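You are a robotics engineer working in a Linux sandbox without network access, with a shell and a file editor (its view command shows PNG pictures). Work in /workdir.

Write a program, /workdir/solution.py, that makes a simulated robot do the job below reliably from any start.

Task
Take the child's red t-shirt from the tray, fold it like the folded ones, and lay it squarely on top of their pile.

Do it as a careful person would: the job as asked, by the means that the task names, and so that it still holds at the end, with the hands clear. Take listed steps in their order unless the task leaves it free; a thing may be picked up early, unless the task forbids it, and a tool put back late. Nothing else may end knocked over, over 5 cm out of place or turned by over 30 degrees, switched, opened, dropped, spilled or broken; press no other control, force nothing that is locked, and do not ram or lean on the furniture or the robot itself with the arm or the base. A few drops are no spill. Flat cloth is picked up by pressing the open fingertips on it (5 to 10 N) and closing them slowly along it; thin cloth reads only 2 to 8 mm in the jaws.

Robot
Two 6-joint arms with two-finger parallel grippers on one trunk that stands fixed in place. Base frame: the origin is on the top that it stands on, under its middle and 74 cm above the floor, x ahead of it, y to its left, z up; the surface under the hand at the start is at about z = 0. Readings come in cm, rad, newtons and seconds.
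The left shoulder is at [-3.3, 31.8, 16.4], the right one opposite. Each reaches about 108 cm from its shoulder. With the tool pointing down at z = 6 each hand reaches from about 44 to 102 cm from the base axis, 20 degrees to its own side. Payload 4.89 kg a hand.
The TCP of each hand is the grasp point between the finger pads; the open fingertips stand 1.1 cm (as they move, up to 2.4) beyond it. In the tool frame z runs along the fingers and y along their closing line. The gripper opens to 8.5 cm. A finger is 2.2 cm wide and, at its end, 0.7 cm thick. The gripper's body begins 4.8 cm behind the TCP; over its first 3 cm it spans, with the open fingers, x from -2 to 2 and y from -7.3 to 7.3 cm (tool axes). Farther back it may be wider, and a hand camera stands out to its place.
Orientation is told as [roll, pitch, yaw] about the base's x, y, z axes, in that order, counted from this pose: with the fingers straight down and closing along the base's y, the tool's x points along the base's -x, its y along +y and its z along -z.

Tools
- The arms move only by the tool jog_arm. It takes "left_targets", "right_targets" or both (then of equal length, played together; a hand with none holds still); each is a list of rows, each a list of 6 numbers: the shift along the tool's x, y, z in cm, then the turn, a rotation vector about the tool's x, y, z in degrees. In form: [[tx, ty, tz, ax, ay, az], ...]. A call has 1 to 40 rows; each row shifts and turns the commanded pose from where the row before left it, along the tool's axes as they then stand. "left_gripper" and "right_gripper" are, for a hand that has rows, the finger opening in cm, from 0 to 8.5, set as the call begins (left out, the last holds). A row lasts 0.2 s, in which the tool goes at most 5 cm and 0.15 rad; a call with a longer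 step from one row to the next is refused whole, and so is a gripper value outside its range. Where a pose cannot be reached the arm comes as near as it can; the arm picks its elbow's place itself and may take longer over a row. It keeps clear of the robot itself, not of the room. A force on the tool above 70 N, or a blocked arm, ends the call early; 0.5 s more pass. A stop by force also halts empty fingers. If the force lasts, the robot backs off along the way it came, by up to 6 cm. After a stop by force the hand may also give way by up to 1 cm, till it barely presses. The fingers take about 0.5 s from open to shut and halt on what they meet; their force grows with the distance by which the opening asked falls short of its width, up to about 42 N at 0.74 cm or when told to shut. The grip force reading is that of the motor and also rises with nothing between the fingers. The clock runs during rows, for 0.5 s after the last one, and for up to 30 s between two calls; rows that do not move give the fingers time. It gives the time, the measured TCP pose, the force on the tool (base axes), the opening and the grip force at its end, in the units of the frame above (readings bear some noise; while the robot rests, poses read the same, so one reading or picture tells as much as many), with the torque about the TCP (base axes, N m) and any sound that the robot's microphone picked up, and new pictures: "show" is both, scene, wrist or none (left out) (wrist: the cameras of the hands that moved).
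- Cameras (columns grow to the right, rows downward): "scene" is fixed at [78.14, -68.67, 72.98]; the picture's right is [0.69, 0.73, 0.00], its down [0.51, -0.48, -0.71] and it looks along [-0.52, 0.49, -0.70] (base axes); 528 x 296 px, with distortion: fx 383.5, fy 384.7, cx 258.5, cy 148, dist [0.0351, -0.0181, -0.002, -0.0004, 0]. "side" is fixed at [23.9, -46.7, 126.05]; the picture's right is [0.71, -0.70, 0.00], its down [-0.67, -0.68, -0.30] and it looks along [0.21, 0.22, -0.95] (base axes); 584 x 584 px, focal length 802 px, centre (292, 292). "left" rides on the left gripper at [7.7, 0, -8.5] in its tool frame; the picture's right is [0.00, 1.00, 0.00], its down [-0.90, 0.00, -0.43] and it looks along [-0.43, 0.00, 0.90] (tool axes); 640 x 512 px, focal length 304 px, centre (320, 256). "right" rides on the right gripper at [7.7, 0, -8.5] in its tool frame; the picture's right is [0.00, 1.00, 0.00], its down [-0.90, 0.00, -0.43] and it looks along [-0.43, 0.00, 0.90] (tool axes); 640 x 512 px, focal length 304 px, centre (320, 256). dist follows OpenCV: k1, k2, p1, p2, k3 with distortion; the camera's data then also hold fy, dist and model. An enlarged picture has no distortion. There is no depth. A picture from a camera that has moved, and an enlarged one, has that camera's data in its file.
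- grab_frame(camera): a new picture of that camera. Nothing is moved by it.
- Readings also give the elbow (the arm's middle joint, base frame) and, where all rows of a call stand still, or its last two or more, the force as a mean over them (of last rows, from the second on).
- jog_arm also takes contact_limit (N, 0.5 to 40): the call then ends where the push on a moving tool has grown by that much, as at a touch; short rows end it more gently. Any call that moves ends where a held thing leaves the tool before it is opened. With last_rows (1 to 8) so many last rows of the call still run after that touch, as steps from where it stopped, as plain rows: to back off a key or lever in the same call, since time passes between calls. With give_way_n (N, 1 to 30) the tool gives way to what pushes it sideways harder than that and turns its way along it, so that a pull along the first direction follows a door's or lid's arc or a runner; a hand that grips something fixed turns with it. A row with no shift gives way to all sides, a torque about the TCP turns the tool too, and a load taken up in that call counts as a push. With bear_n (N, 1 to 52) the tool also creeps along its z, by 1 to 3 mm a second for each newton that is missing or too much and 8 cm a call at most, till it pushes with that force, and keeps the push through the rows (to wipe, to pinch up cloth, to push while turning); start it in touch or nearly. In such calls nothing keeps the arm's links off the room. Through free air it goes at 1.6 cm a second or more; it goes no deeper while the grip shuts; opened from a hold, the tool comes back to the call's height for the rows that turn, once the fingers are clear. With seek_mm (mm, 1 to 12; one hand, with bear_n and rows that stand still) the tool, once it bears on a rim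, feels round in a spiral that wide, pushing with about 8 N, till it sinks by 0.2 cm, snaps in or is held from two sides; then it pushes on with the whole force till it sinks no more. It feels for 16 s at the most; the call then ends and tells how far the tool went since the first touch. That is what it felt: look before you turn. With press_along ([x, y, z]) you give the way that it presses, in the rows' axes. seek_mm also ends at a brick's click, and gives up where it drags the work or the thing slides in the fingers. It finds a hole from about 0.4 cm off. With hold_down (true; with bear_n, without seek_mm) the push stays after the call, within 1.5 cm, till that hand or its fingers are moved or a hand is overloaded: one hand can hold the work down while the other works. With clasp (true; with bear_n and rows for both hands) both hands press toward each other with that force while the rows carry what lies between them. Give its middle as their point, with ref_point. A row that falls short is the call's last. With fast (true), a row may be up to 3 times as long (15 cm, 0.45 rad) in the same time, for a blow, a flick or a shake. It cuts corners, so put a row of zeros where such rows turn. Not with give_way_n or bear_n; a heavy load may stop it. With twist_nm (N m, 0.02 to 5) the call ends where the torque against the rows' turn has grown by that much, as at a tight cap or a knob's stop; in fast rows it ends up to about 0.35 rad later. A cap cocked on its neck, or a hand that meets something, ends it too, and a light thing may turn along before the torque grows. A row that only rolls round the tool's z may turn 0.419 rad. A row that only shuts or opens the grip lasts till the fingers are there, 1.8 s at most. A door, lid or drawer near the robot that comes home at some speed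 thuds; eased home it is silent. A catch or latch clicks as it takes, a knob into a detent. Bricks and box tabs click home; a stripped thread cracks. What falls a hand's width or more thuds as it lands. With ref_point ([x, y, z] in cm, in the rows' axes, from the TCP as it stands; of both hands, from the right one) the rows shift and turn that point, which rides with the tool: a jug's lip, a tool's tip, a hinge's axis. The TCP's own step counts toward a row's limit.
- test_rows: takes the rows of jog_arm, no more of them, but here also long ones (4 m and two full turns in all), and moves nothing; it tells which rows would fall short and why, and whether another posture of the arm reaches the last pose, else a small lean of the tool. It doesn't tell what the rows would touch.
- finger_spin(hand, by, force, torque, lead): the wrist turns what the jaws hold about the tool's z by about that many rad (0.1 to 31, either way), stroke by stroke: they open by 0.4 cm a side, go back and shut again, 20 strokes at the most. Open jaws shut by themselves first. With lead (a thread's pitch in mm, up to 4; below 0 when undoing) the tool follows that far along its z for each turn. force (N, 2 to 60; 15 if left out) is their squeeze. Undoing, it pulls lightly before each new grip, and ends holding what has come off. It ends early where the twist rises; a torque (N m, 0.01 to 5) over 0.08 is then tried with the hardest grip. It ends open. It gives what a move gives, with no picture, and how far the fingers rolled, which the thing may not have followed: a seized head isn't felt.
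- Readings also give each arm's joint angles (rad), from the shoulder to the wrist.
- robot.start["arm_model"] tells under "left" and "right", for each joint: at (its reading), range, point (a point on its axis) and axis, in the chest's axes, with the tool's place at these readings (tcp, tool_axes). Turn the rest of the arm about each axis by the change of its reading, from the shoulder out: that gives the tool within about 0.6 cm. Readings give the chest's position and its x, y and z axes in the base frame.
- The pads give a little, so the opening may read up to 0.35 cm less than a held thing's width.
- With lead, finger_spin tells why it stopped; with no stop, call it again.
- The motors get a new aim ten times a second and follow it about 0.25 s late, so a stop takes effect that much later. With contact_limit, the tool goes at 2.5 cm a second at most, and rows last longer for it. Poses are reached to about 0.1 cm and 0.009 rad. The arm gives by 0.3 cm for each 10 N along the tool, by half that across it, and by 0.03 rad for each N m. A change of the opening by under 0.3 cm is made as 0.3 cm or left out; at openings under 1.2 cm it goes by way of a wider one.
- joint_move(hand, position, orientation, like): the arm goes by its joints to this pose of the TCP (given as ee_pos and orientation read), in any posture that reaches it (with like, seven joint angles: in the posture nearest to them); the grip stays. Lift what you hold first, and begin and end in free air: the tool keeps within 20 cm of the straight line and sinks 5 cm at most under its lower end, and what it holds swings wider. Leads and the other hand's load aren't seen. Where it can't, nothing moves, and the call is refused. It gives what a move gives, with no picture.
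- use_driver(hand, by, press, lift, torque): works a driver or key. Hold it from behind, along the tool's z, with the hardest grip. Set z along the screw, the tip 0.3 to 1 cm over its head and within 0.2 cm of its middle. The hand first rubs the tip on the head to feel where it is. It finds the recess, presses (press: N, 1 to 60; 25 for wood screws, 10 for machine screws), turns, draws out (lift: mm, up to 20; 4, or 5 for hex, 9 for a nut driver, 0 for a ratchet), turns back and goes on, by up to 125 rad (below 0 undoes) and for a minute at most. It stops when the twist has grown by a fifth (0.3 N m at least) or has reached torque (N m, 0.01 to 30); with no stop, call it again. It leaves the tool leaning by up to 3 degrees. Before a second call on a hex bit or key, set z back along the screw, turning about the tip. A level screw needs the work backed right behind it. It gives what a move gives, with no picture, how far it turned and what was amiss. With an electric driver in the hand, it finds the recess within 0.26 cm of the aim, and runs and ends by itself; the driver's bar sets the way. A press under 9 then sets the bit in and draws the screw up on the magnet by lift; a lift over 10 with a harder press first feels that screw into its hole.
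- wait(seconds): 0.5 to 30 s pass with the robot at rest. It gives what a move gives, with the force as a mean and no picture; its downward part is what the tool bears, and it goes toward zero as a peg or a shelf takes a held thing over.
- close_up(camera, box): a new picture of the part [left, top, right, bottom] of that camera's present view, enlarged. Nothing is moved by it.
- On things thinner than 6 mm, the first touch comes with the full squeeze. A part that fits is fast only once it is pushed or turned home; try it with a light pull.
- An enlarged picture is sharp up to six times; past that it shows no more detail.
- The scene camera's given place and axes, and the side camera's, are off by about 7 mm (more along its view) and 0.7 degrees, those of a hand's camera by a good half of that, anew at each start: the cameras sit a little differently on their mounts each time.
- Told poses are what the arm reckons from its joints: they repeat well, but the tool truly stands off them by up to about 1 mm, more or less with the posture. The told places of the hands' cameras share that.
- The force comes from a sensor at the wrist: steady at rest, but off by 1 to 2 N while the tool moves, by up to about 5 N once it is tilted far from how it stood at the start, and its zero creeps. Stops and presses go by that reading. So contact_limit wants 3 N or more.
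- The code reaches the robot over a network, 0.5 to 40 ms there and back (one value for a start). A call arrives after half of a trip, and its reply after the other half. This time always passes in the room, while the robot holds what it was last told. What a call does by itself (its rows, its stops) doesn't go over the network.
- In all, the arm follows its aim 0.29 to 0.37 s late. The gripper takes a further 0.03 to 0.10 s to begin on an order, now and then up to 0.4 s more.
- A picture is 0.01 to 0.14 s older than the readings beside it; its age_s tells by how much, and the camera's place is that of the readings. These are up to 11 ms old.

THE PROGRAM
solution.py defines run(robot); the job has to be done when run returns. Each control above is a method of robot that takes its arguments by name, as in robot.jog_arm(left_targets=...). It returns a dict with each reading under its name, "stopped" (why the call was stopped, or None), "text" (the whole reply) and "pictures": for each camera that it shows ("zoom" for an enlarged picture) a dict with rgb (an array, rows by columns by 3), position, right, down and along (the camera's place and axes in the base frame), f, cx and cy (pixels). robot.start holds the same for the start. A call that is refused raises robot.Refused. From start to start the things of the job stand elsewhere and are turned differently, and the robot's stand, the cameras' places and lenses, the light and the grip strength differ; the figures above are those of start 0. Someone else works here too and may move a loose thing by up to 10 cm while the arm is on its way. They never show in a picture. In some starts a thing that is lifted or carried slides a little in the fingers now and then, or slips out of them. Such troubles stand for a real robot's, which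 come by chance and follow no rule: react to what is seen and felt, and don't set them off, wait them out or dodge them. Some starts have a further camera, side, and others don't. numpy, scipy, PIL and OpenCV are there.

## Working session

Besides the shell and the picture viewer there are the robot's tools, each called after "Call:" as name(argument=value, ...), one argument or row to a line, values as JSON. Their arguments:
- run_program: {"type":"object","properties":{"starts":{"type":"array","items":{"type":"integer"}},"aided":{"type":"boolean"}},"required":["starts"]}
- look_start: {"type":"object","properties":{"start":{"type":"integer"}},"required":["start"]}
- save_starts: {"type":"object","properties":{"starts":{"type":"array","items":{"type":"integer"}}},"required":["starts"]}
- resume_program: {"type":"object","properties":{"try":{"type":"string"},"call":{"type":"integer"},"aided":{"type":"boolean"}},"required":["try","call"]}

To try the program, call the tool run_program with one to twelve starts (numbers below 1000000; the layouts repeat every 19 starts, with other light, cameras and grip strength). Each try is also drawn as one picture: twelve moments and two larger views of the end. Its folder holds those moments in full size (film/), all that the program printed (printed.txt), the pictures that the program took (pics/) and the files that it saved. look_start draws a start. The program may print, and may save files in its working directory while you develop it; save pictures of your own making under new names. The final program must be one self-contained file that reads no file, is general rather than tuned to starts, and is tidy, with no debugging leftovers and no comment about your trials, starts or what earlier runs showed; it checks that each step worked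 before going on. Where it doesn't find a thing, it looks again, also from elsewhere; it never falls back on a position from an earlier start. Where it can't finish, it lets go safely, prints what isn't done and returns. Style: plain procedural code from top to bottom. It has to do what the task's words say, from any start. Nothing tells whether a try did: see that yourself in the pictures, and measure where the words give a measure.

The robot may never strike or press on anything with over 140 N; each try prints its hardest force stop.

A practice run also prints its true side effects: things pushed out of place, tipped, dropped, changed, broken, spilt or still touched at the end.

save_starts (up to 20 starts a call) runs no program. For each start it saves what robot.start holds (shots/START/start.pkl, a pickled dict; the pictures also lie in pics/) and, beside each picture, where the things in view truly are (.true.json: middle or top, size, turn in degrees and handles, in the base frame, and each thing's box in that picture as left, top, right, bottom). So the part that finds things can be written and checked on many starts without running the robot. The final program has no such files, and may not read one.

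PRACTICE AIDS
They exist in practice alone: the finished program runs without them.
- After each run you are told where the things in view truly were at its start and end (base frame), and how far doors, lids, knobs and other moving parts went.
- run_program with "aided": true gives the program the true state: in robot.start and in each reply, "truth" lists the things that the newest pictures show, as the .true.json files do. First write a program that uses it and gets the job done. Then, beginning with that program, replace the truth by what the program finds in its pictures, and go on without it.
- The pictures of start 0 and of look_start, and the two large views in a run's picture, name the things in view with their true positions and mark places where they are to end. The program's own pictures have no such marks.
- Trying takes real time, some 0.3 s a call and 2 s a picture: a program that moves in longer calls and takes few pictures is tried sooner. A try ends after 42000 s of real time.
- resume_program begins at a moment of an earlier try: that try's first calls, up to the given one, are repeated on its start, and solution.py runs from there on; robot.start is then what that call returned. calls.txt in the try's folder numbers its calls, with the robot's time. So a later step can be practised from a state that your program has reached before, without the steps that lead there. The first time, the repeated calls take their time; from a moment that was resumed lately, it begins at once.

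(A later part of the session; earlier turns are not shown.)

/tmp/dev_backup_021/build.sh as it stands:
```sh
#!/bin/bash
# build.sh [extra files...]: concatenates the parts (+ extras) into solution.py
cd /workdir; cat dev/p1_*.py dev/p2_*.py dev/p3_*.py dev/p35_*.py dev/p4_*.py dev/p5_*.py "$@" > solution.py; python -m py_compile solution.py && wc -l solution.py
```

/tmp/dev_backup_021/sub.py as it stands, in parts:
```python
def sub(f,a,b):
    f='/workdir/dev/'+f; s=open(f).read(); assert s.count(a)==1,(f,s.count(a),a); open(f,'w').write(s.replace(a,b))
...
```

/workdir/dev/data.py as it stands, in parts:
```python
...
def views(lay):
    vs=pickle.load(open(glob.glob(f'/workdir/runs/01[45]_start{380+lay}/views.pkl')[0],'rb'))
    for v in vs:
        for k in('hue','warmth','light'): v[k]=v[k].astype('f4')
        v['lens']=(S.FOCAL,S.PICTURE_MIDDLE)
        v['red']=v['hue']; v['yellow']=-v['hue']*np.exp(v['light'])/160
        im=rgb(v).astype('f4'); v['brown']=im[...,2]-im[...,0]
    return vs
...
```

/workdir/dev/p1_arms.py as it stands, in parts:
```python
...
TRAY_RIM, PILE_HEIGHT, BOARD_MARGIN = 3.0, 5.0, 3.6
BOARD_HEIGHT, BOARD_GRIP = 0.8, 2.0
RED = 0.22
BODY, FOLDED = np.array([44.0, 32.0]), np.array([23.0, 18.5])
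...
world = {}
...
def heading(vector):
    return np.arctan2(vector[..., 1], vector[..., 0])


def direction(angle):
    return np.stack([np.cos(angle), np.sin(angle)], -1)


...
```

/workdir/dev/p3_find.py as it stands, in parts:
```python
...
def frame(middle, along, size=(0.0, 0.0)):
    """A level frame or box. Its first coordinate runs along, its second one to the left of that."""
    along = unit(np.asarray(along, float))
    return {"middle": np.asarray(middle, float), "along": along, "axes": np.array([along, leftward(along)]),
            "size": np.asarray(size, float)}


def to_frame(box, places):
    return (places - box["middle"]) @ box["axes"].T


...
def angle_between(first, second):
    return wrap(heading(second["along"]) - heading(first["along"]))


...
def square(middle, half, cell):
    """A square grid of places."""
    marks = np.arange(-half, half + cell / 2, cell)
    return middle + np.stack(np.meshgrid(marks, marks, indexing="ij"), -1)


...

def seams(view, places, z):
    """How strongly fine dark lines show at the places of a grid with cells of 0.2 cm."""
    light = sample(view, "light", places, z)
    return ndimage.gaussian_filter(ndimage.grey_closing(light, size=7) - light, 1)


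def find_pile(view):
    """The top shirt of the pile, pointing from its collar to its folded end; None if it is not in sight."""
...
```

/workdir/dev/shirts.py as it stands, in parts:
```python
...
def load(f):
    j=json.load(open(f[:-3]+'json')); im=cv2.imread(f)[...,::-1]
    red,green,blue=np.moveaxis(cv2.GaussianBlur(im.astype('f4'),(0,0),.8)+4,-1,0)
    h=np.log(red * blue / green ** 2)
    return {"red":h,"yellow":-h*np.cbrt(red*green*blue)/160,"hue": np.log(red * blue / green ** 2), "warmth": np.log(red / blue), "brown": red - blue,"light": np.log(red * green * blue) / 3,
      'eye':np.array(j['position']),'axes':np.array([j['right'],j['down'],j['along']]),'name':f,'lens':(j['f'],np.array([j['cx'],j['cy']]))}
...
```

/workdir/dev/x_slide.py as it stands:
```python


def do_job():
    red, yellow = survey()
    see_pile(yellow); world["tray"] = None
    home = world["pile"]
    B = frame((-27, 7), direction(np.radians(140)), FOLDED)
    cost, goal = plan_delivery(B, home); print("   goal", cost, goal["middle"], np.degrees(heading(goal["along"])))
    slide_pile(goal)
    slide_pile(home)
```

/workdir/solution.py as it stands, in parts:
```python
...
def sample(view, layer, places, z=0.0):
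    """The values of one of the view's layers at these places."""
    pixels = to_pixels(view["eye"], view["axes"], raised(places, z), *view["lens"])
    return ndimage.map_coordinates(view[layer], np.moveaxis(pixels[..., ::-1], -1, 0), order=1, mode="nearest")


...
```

```bash
cd /workdir
tail -5 runs/032_start516/calls.txt; cat runs/032_start516/printed.txt | tail -3; cd dev; cat > /tmp/e1.py <<'E'
from sub import *
sub('p3_find.py','def seams(view','''def find_board(view, guess):
    """The board under the pile: the outline about the guess that is most plainly paler inside than out; else None."""
    marks = np.linspace(-0.44, 0.44, 9)
    rim = np.concatenate([(0.5 + 1j * marks) * 1j ** quarter for quarter in range(4)])
    rim, outs = rim.real * BOARD[0] + 1j * rim.imag * BOARD[1], 1j ** np.arange(4).repeat(len(marks))
    view = dict(view, tan=view["warmth"] - 0.2 * view["light"])
    middle, angle = guess["middle"], heading(guess["along"])
    for step, count in ((1.0, 11), (0.4, 4), (0.15, 4)):
        middles, angles = square(middle, step * count, step).reshape(-1, 2), angle + 0.06 * step * np.arange(-count, count + 1)
        edges = np.exp(1j * angles)[:, None, None] * (rim + np.outer((1, -1), outs) * (0.25 + 0.6 * step))
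        tan = sample(view, "tan", middles[:, None, None, None] + np.stack([edges.real, edges.imag], -1), BOARD_HEIGHT)
        fits = np.clip((tan[:, :, 0] - tan[:, :, 1]) / 0.2, -0.3, 1).mean(-1)
        place, turn = np.unravel_index(fits.argmax(), fits.shape)
        middle, angle = middles[place], angles[turn]
    print("   board", middle.round(1), np.degrees(angle).round(1), fits.max().round(2))  # DEV
    return frame(middle, direction(angle), BOARD) if fits.max() > 0.4 else None


def seams(view''')
sub('p1_arms.py','BOARD_HEIGHT, BOARD_GRIP = 0.8, 2.0','BOARD, BOARD_HEIGHT = np.array([28.0, 24.0]), 0.8')
E
PYTHONPATH=. python /tmp/e1.py; ./build.sh dev/x_log.py dev/x_slide.py; cat > /tmp/t.py <<'E'
import sys; sys.path.insert(0,'/workdir/dev')
from data import *; import time,io,contextlib
from solution import *
W=pickle.load(open('/workdir/dev/worlds.pkl','rb')); rng=np.random.default_rng(1)
for lay in range(19):
    world['table']=W[lay]['table']; o=[]
    for v in views(lay):
        p=find_pile(v)
        if p and abs(p['size']-FOLDED).max()<2:
            g=frame(p['middle']+rng.uniform(-8,8,2),direction(heading(p['along'])+rng.uniform(-.5,.5))); s=io.StringIO(); t=time.time()
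            with contextlib.redirect_stdout(s): b=find_board(v,g)
            o.append((b and (to_frame(p,b['middle']).round(1).tolist(),float(np.degrees(angle_between(p,b)).round(1))),s.getvalue().split()[-1]))
    print(lay,o,round(time.time()-t,1))
E
python /tmp/t.py | tr -d "'(),"
```

```text
22 73.5 s jog_arm
23 74.8 s jog_arm
24 77.2 s jog_arm
25 78.5 s jog_arm
26 80.0 s jog_arm
The shirt is not folded on the pile: the left hand did not get where it was to go (out of reach).
1496 solution.py
0 [[0.6 0.3] -3.5 1.0 [0.0 0.5] -2.5 0.98 [-0.1 0.5] -3.3 0.97] 0.1
1 [[0.7 0.6] -1.8 0.95 [0.2 0.6] -1.8 0.85 [0.3 0.5] -2.5 0.84] 0.1
2 [[0.1 0.6] -2.0 1.0 [-0.0 0.5] -2.0 1.0 [-0.0 0.5] -3.0 1.0] 0.1
3 [[0.2 0.9] -2.0 0.95 [-0.1 1.0] -1.7 0.96 [0.1 1.0] -1.9 0.97] 0.1
4 [[0.6 0.1] -1.5 0.83 [0.0 0.4] -2.1 0.71 [0.1 0.6] -1.7 0.79] 0.1
5 [[0.1 0.5] -2.7 0.81 [-0.1 0.5] -1.9 0.81] 0.1
6 [[-0.1 0.7] -2.4 0.91 [0.1 0.9] -0.8 0.9 [0.2 0.9] -2.5 0.92] 0.1
7 [[-0.1 0.6] -1.3 0.98 [-0.2 0.7] -2.0 0.98 [-0.1 0.7] -2.6 1.0] 0.1
8 [[0.2 0.6] -2.1 0.84 [0.5 0.5] -1.7 0.83] 0.1
9 [[1.1 0.7] -3.0 0.97 [0.4 0.2] -1.0 0.55 [0.2 0.5] -3.3 0.81] 0.1
10 [[0.6 0.6] -2.5 0.91 [0.1 0.3] -3.8 0.52 [0.3 0.6] -2.5 0.74] 0.1
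11 [[0.3 0.6] -1.9 0.97 [0.3 0.6] -1.5 0.97 [-0.1 0.7] -3.1 1.0] 0.1
12 [[1.0 0.6] -2.7 1.0 [0.2 0.7] -2.1 0.92 [0.0 0.7] -2.2 0.93] 0.1
13 [[0.2 0.7] -2.1 0.95 [0.0 0.7] -1.1 0.95 [0.4 0.6] -1.8 0.99] 0.1
14 [[0.3 0.7] -3.0 0.95 [0.2 0.8] -3.3 0.95 [0.4 0.7] -3.4 0.98] 0.1
15 [[0.6 0.8] -2.5 0.97 [0.0 0.8] -2.6 0.96 [0.0 0.8] -2.7 0.96] 0.1
16 [[0.3 0.6] -3.6 0.98 [0.4 0.7] -1.4 0.98 [-0.1 0.6] -4.0 1.0] 0.1
17 [[0.9 0.8] -1.7 0.98 [0.3 0.8] -1.9 0.9 [0.2 0.8] -2.1 0.9] 0.1
18 [[-0.2 0.4] -3.0 0.66 [0.2 0.5] -1.7 0.86 [0.2 0.5] -2.2 0.83] 0.1
```

```bash
cd /workdir; wc -l dev/p*.py dev/x_*.py; cat dev/build.sh; cat dev/p1_arms.py
```

```text
  320 dev/p1_arms.py
  103 dev/p2_look.py
  101 dev/p35_shirt.py
  148 dev/p3_find.py
  404 dev/p4_plan.py
  383 dev/p5_steps.py
   25 dev/plan_view.py
   12 dev/pre.py
   18 dev/x_cal.py
   92 dev/x_carry.py
  111 dev/x_exp.py
   32 dev/x_gather.py
   27 dev/x_log.py
   46 dev/x_probe.py
   10 dev/x_slide.py
 1832 total
#!/bin/bash
# build.sh [extra files...]: concatenates the parts (+ extras) into solution.py
cd /workdir; cat dev/p1_*.py dev/p2_*.py dev/p3_*.py dev/p35_*.py dev/p4_*.py dev/p5_*.py "$@" > solution.py; python -m py_compile solution.py && wc -l solution.py
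"""Take the red t-shirt from its tray, fold it and lay it on the pile of folded ones.

The shirt is shaken out by its sleeves and laid flat on its face by its hem, with both hands. One
hand then folds the sides in and the hem up, and turns the bundle over onto the pile. All places
come from the hands' cameras. Lengths are in cm; angles are in rad unless they are called degrees.
"""
import contextlib
import functools
import itertools

import cv2
import numpy as np
from scipy import ndimage
from scipy.spatial import cKDTree
from scipy.spatial.transform import Rotation

HANDS = ("left", "right")
OTHER = {"left": "right", "right": "left"}
UP = np.array([0.0, 0.0, 1.0])

# The robot: two mirrored six-joint arms and the camera mast between them.
MIRROR = {"left": -1, "right": 1}
SHOULDER = {"left": np.array([6.0, 42.0, 16.4]), "right": np.array([6.0, -42.0, 16.4])}
UPPER_ARM, FOREARM, WRIST_OFFSET, WRIST, TOOL = 42.5, 39.2, 13.35, 10.0, 24.2
JOINT_LOW = np.array([-2.967, -1.658, 0.035, -1.152, 0.3, -3.054])
JOINT_HIGH = np.array([2.967, 1.955, 2.862, 4.765, 2.84, 3.054])
MAST = (np.array([[0.3, 0.0, 8.0], [0.0, 0.0, 0.0]]), np.array([[-17.0, 0.0, 82.0], [0.0, 0.0, 5.0]]),
        np.array([1.8, 5.4]))
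LINK_RADII = np.array([7.6, 6.0, 5.0, 6.1, 4.3, 4.6, 4.1, 4.0, 1.9, 2.5, 1.4])
KEEP_OFF = 2.6
TOOL_DOWN = np.diag([-1.0, 1.0, -1.0])
FINGERTIP, OPEN_FINGERTIP = 2.4, 1.1
CAMERA_PLACE = np.array([7.7, 0.0, -8.5])
CAMERA_AXES = np.array([[0.0, 1.0, 0.0], [-0.903, 0.0, -0.429], [-0.429, 0.0, 0.903]])
FOCAL, PICTURE_MIDDLE = 303.8, np.array([320.0, 256.0])
WIDE_OPEN = 8.5
TUCKED = np.array([0.0, -0.62, 2.0, 1.38, np.pi / 2, 0.0])
PARKED = np.array([-1.9, -0.3, 1.85, 1.55, np.pi / 2, 0.0])

# The things: the heights of the tray's rim and of the pile, how far the pile's board stands out under it,
# the hue from which on cloth counts as red, and about how long and wide a shirt is, flat and folded.
TRAY_RIM, PILE_HEIGHT, BOARD_MARGIN = 3.0, 5.0, 3.6
BOARD, BOARD_HEIGHT = np.array([28.0, 24.0]), 0.8
RED = 0.22
BODY, FOLDED = np.array([44.0, 32.0]), np.array([23.0, 18.5])
SLEEVE_SPAN = 42.0

# Planning: the step between tool orientations, the grid of the reach maps and the heights of a pinch.
NOTCH = np.radians(15)
REACH_HALF, REACH_CELL, REACH_LEVELS = 102, 3.0, np.linspace(0.5, 45.5, 4)
APPROACH = (16.0, 12.0, 8.0, 4.0, 0.4)
PINCH = len(APPROACH) - 1

# The way of the fingertips that lay the hanging bundle on the pile (along, height).
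LAY = np.array([(-22, 31), (-20.5, 27), (-17, 23.5), (-13.5, 20), (-10, 16.5), (-6.5, 13), (-3, 9.5), (0, 6.5)])
CARRY_INSET, CARRY_LEAD = 1.5, 2.5

# The ways of laying the shirt down with two hands, in a frame at the end of the stroke: the corners of the
# stroke (along, height), one side of the outlines that the body and the sleeves come to lie on, and the
# places that both hands, or one of them, must be able to pinch afterwards.
STROKES = {
    "sleeves": {"way": [(-30, 42), (-30, 31.5)], "choices": 12, "both": [(-28, 14)], "either": [],
                "body": [(1, 0), (1, 16), (-30, 16), (-30, 0)], "sleeves": [(0, 22), (-5, 20)]},
    "hem": {"way": [(-41, 44), (-34, 38)], "choices": 12, "both": [(-39, 7.5), (2, 7.5)], "either": [(0, 15), (-30, 18), (-15, 0)],
            "body": [(2.5, 0), (2.5, 16), (-37, 16), (-42, 6), (-42, 0)], "sleeves": [(-25, 20), (-29, 22), (-33, 21)]},
    "relay": {"way": [(-12, 42), (-12, 31.5)], "choices": 40, "both": [(0, -21)], "either": [],
              "body": [(3, 0), (3, 16), (-14, 16), (-14, 0)], "sleeves": []},
}

# What is known at the moment: the robot, its last readings and what it has seen.
world = {}


class Setback(Exception):
    """A step did not work out."""


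# ---------------------------------------------------------------- geometry

def unit(vector):
    return vector / np.linalg.norm(vector, axis=-1, keepdims=True)


def length(vector):
    return np.linalg.norm(vector, axis=-1)


def dot(a, b):
    return np.einsum("...i,...i->...", a, b)


def wrap(angle):
    return (angle + np.pi) % (2 * np.pi) - np.pi


def heading(vector):
    return np.arctan2(vector[..., 1], vector[..., 0])


def direction(angle):
    return np.stack([np.cos(angle), np.sin(angle)], -1)


def leftward(vector):
    return np.stack([-vector[..., 1], vector[..., 0]], -1)


def raised(xy, z):
    xy = np.asarray(xy, float)
    return np.concatenate([xy, np.broadcast_to(np.asarray(z, float)[..., None], xy.shape[:-1] + (1,))], -1)


def subdivide(rows, counts):
    """The rows, with the step to each next one cut into so many equal parts."""
    parts = [np.linspace(a, b, int(n) + 1)[1:] for a, b, n in zip(rows, rows[1:], counts)]
    return np.concatenate([np.asarray(rows)[:1]] + parts)


def pick(capsules, index):
    starts, ends, radii = capsules
    return starts[..., index, :], ends[..., index, :], radii[index]


def gap(first, second):
    """The least distance between two sets of capsules (starts, ends, radii)."""
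    u, v = (first[1] - first[0])[..., :, None, :], (second[1] - second[0])[..., None, :, :]
    w = first[0][..., :, None, :] - second[0][..., None, :, :]
    uu, vv, uv, uw, vw = dot(u, u), dot(v, v), dot(u, v), dot(u, w), dot(v, w)
    s = np.clip((uv * vw - vv * uw) / np.maximum(uu * vv - uv * uv, 1e-9), 0, 1)
    t = np.clip((uv * s + vw) / vv, 0, 1)
    s = np.clip((uv * t - uw) / uu, 0, 1)
    squared = dot(w, w) + s * (s * uu + 2 * uw) + t * (t * vv - 2 * vw) - 2 * s * t * uv
    return (np.sqrt(np.maximum(squared, 0)) - first[2][:, None] - second[2]).min((-1, -2))


# ---------------------------------------------------------------- the arms

def arm_plane(hand, pan):
    """The level directions along the arm and toward the side on which its wrist is set off."""
    out = raised(direction(MIRROR[hand] * pan), 0)
    return out, MIRROR[hand] * np.cross(UP, out)


def skeleton(hand, q):
    """The elbow, the wrist's points, the TCP, the tool's axes and the arm's side at joint angles q."""
    out, side = arm_plane(hand, q[..., 0])
    lift, bend, pitch, swing, spin = (q[..., i, None] for i in range(1, 6))
    elbow = SHOULDER[hand] + UPPER_ARM * (np.sin(lift) * out + np.cos(lift) * UP)
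    wrist = elbow + FOREARM * (np.sin(lift + bend) * out + np.cos(lift + bend) * UP)
    droop = lift + bend - pitch
    link = np.cos(droop) * out - np.sin(droop) * UP
    z = np.cos(swing) * side - np.sin(swing) * (np.cos(droop) * UP + np.sin(droop) * out)
    x = -np.cos(spin) * link - MIRROR[hand] * np.sin(spin) * np.cross(z, link)
    knee = wrist + WRIST_OFFSET * side
    root = knee + WRIST * link
    return elbow, wrist, knee, root, root + TOOL * z, np.stack([x, np.cross(z, x), z], -1), side


def tool_pose(hand, q):
    return skeleton(hand, q)[4:6]


def joints_for(hand, tcp, axes):
    """The joint angles for a pose of the tool; NaN where it is out of reach."""
    x, z = axes[..., 0], axes[..., 2]
    root = tcp - TOOL * z - SHOULDER[hand]
    with np.errstate(invalid="ignore", divide="ignore"):
        pan = wrap(MIRROR[hand] * heading(root) - np.arcsin(WRIST_OFFSET / length(root[..., :2])))
        out, side = arm_plane(hand, pan)
        droop = np.arctan2(-dot(z, out), -z[..., 2])
        link = np.cos(droop)[..., None] * out - np.sin(droop)[..., None] * UP
        reach, rise = dot(root - WRIST * link, out), (root - WRIST * link)[..., 2]
        bend = np.arccos((reach ** 2 + rise ** 2 - UPPER_ARM ** 2 - FOREARM ** 2) / (2 * UPPER_ARM * FOREARM))
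        lift = np.arctan2(reach, rise) - np.arctan2(FOREARM * np.sin(bend), UPPER_ARM + FOREARM * np.cos(bend))
        spin = MIRROR[hand] * np.arctan2(-dot(np.cross(z, link), x), -dot(link, x))
        pitch = wrap(lift + bend - droop - 1.8) + 1.8
        return np.stack([pan, lift, bend, pitch, np.arccos(dot(z, side)), spin], -1)


def links(hand, q):
    """The arm as capsules: foot, shoulder, upper arm, elbow, forearm, wrist (3), camera, knuckles, tips."""
    elbow, wrist, knee, root, tcp, axes, side = skeleton(hand, q)
    x, y, z = np.moveaxis(axes, -1, 0)
    shoulder = np.broadcast_to(SHOULDER[hand], tcp.shape)
    ends = [(shoulder * [1, 1, 0], shoulder + UP), (shoulder, shoulder + 14.1 * side),
            (shoulder + 13.9 * side, elbow + 13.9 * side), (elbow + 15.7 * side, elbow - side),
            (elbow + 0.7 * side, wrist + 0.7 * side), (wrist - 1.6 * side, knee),
            (knee + 0.24 * (knee - root), root), (root - 2.1 * z, tcp - 9 * z),
            (tcp - 12 * z + 4 * x, tcp - 10.5 * z + 8.2 * x),
            (tcp - 6 * z - 5 * y, tcp - 6 * z + 5 * y), (tcp - 4.2 * y, tcp + 4.2 * y)]
    return np.stack([a for a, _ in ends], -2), np.stack([b for _, b in ends], -2), LINK_RADII


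def clearance(hand, q, other_q=None):
    """How far the arm is from its limits, the table, the robot's body and the other arm."""
    arm = links(hand, q)
    moving, wrist = pick(arm, slice(2, None)), pick(arm, slice(5, None))
    lowest = np.minimum(arm[0], arm[1])[..., 2] - LINK_RADII
    room = [gap(wrist, pick(arm, slice(0, 3))) - KEEP_OFF, gap(moving, MAST) - KEEP_OFF,
            lowest[..., 2:9].min(-1) - 5.5, lowest[..., 9] - 1,
            40 * (np.minimum(q - JOINT_LOW, JOINT_HIGH - q).min(-1) - 0.02), 20 * (q[..., 2] - 0.22)]
    if other_q is not None:
        room.append(gap(moving, links(OTHER[hand], other_q)) - KEEP_OFF)
    return np.nan_to_num(np.min(room, 0), nan=-99)


def crowding(room):
    """What it costs to have so little clearance."""
    return 0.5 * np.clip(3 - room, 0, None) ** 2 + 100 * (room < 0)


def leaning(closing, side, ahead, twist):
    """Tool axes for jaws that close along a heading, leant across and along that line, then twisted."""
    angles = np.stack(np.broadcast_arrays(side, ahead, closing + twist - np.pi / 2), -1)
    turn = Rotation.from_euler("yxz", angles.reshape(-1, 3)).as_matrix()
    return turn.reshape(angles.shape[:-1] + (3, 3)) @ TOOL_DOWN


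def pose(hand):
    reading = world["reading"]
    turn = Rotation.from_euler("xyz", reading[hand + "_orientation"]).as_matrix()
    return np.array(reading[hand + "_ee_pos"], float), turn @ TOOL_DOWN


def joints(hand):
    return np.delete(world["reading"][hand + "_joint angles"], 2)


def jog(rows, grip=None, **options):
    """One call of jog_arm with rows for each hand that is named."""
    for hand, targets in rows.items():
        options[hand + "_targets"] = np.asarray(targets, float).tolist()
        if grip is not None:
            options[hand + "_gripper"] = float(grip)
    world["reading"] = world["robot"].jog_arm(**options)
    return world["reading"]["stopped"]


def stay(hands, rows, grip=None, **options):
    return jog({hand: np.zeros((rows, 6)) for hand in hands}, grip, **options)


def follow(paths, step=4.5, grip=None, **options):
    """Move the hands together through their lists of poses."""
    paths = {hand: [pose(hand)] + list(path) for hand, path in paths.items()}
    rows = {hand: [] for hand in paths}
    for leg in range(len(next(iter(paths.values()))) - 1):
        moves = {}
        for hand, path in paths.items():
            (start, axes), (end, end_axes) = path[leg:leg + 2]
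            moves[hand] = end - start, axes, Rotation.from_matrix(axes.T @ end_axes).as_rotvec()
        count = int(max(max(length(shift) / step, length(turn) / 0.145) for shift, _, turn in moves.values())) + 1
        for (hand, (shift, axes, turn)), k in itertools.product(moves.items(), range(count)):
            axes = axes @ Rotation.from_rotvec(turn * k / count).as_matrix()
            rows[hand].append(np.r_[axes.T @ shift, np.degrees(turn)] / count)
    for first in range(0, len(next(iter(rows.values()))), 40):
        stopped = jog({hand: part[first:first + 40] for hand, part in rows.items()}, grip, **options)
        if stopped or "out of reach" in world["reading"]["text"]:
            break
    for hand, path in paths.items():
        if length(pose(hand)[0] - path[-1][0]) > 1.5 and not (stopped and "contact_limit" in options):
            raise Setback(f"the {hand} hand did not get where it was to go ({stopped or 'out of reach'})")


def poses(ways, part=slice(None)):
    """The lists of poses for this part of the hands' ways, which are given in joint angles."""
    return {hand: list(zip(*tool_pose(hand, way[part]))) for hand, way in ways.items()}


def free_route(hand, start, goal, other):
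    """Joint angles along a clear way past the other arm, direct or by way of the tucked arm; else None."""
    if np.abs(goal - start).max() < 0.01:
        return np.array([start])
    floor = min(tool_pose(hand, np.array([start, goal]))[0][:, 2].min() - 1.5, 20)
    needed = min(clearance(hand, start, other) - 0.2, max(clearance(hand, goal, other), 0) - 0.2, 1.5)
    if clearance(hand, goal, other) < needed:
        return None
    tucked = np.array([TUCKED + q * [1, 0, 0, 0, 0, 1] for q in (start, goal)])
    shares, best = np.linspace(0, 1, 6), None
    ways = [[start, start + a * (tucked[0] - start), goal + b * (tucked[1] - goal), goal]
            for a, b in itertools.product(shares, shares)]
    random = np.random.default_rng(0)
    detours = [[start, *(tucked + random.uniform(0, 0.9, (2, 1)) ** 2 * ([start, goal] - tucked) + shift), goal]
               for shift in random.normal(size=(200, 2, 6)) * [0.4, 0.15, 0.2, 0.3, 0.3, 0.4]]
    for batch in (ways, detours):
        for way in map(np.array, batch):
            steps = np.abs(np.diff(way, axis=0)).max(1)
            if best is None or steps.sum() < best[0]:
                route = subdivide(way, np.ceil(steps / 0.05))
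                if clearance(hand, route, other).min() >= needed and tool_pose(hand, route)[0][:, 2].min() >= floor:
                    best = steps.sum(), route
        if best:
            return best[1]
    return None


def even_rows(hand, route):
    """The route thinned out to poses that are one full row apart."""
    fine = subdivide(route, np.full(len(route) - 1, 4))
    tcp, axes = tool_pose(hand, fine)
    turns = Rotation.from_matrix(np.swapaxes(axes[:-1], 1, 2) @ axes[1:]).magnitude()
    effort = np.r_[0, np.cumsum(np.maximum(length(np.diff(tcp, axis=0)) / 4.3, turns / 0.138) + 1e-6)]
    marks = np.linspace(0, effort[-1], int(effort[-1]) + 2)[1:]
    return np.stack([np.interp(marks, effort, angle) for angle in fine.T], -1)


def travel(goals):
    """Take both empty hands to their joint angles, one by one. One arm may first have to wait aside."""
    now = {hand: joints(hand) for hand in HANDS}
    asides = [goals] + [dict.fromkeys(HANDS, TUCKED + [pan, 0, 0, 0, 0, 0]) for pan in (-1.9, -1.0, -2.6, 0.0)]
    for aside, (first, second) in itertools.product(asides, itertools.permutations(HANDS)):
        legs = [(first, now[first], aside[first], now[second]), (second, now[second], goals[second], aside[first]),
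                (first, aside[first], goals[first], goals[second])]
        routes = list(itertools.takewhile(lambda route: route is not None, itertools.starmap(free_route, legs)))
        if len(routes) == len(legs):
            for (hand, *_), route in zip(legs, routes):
                if len(route) > 1:
                    follow(poses({hand: even_rows(hand, route)}), grip=WIDE_OPEN)
            return
    raise Setback("the arms have no clear way")
```

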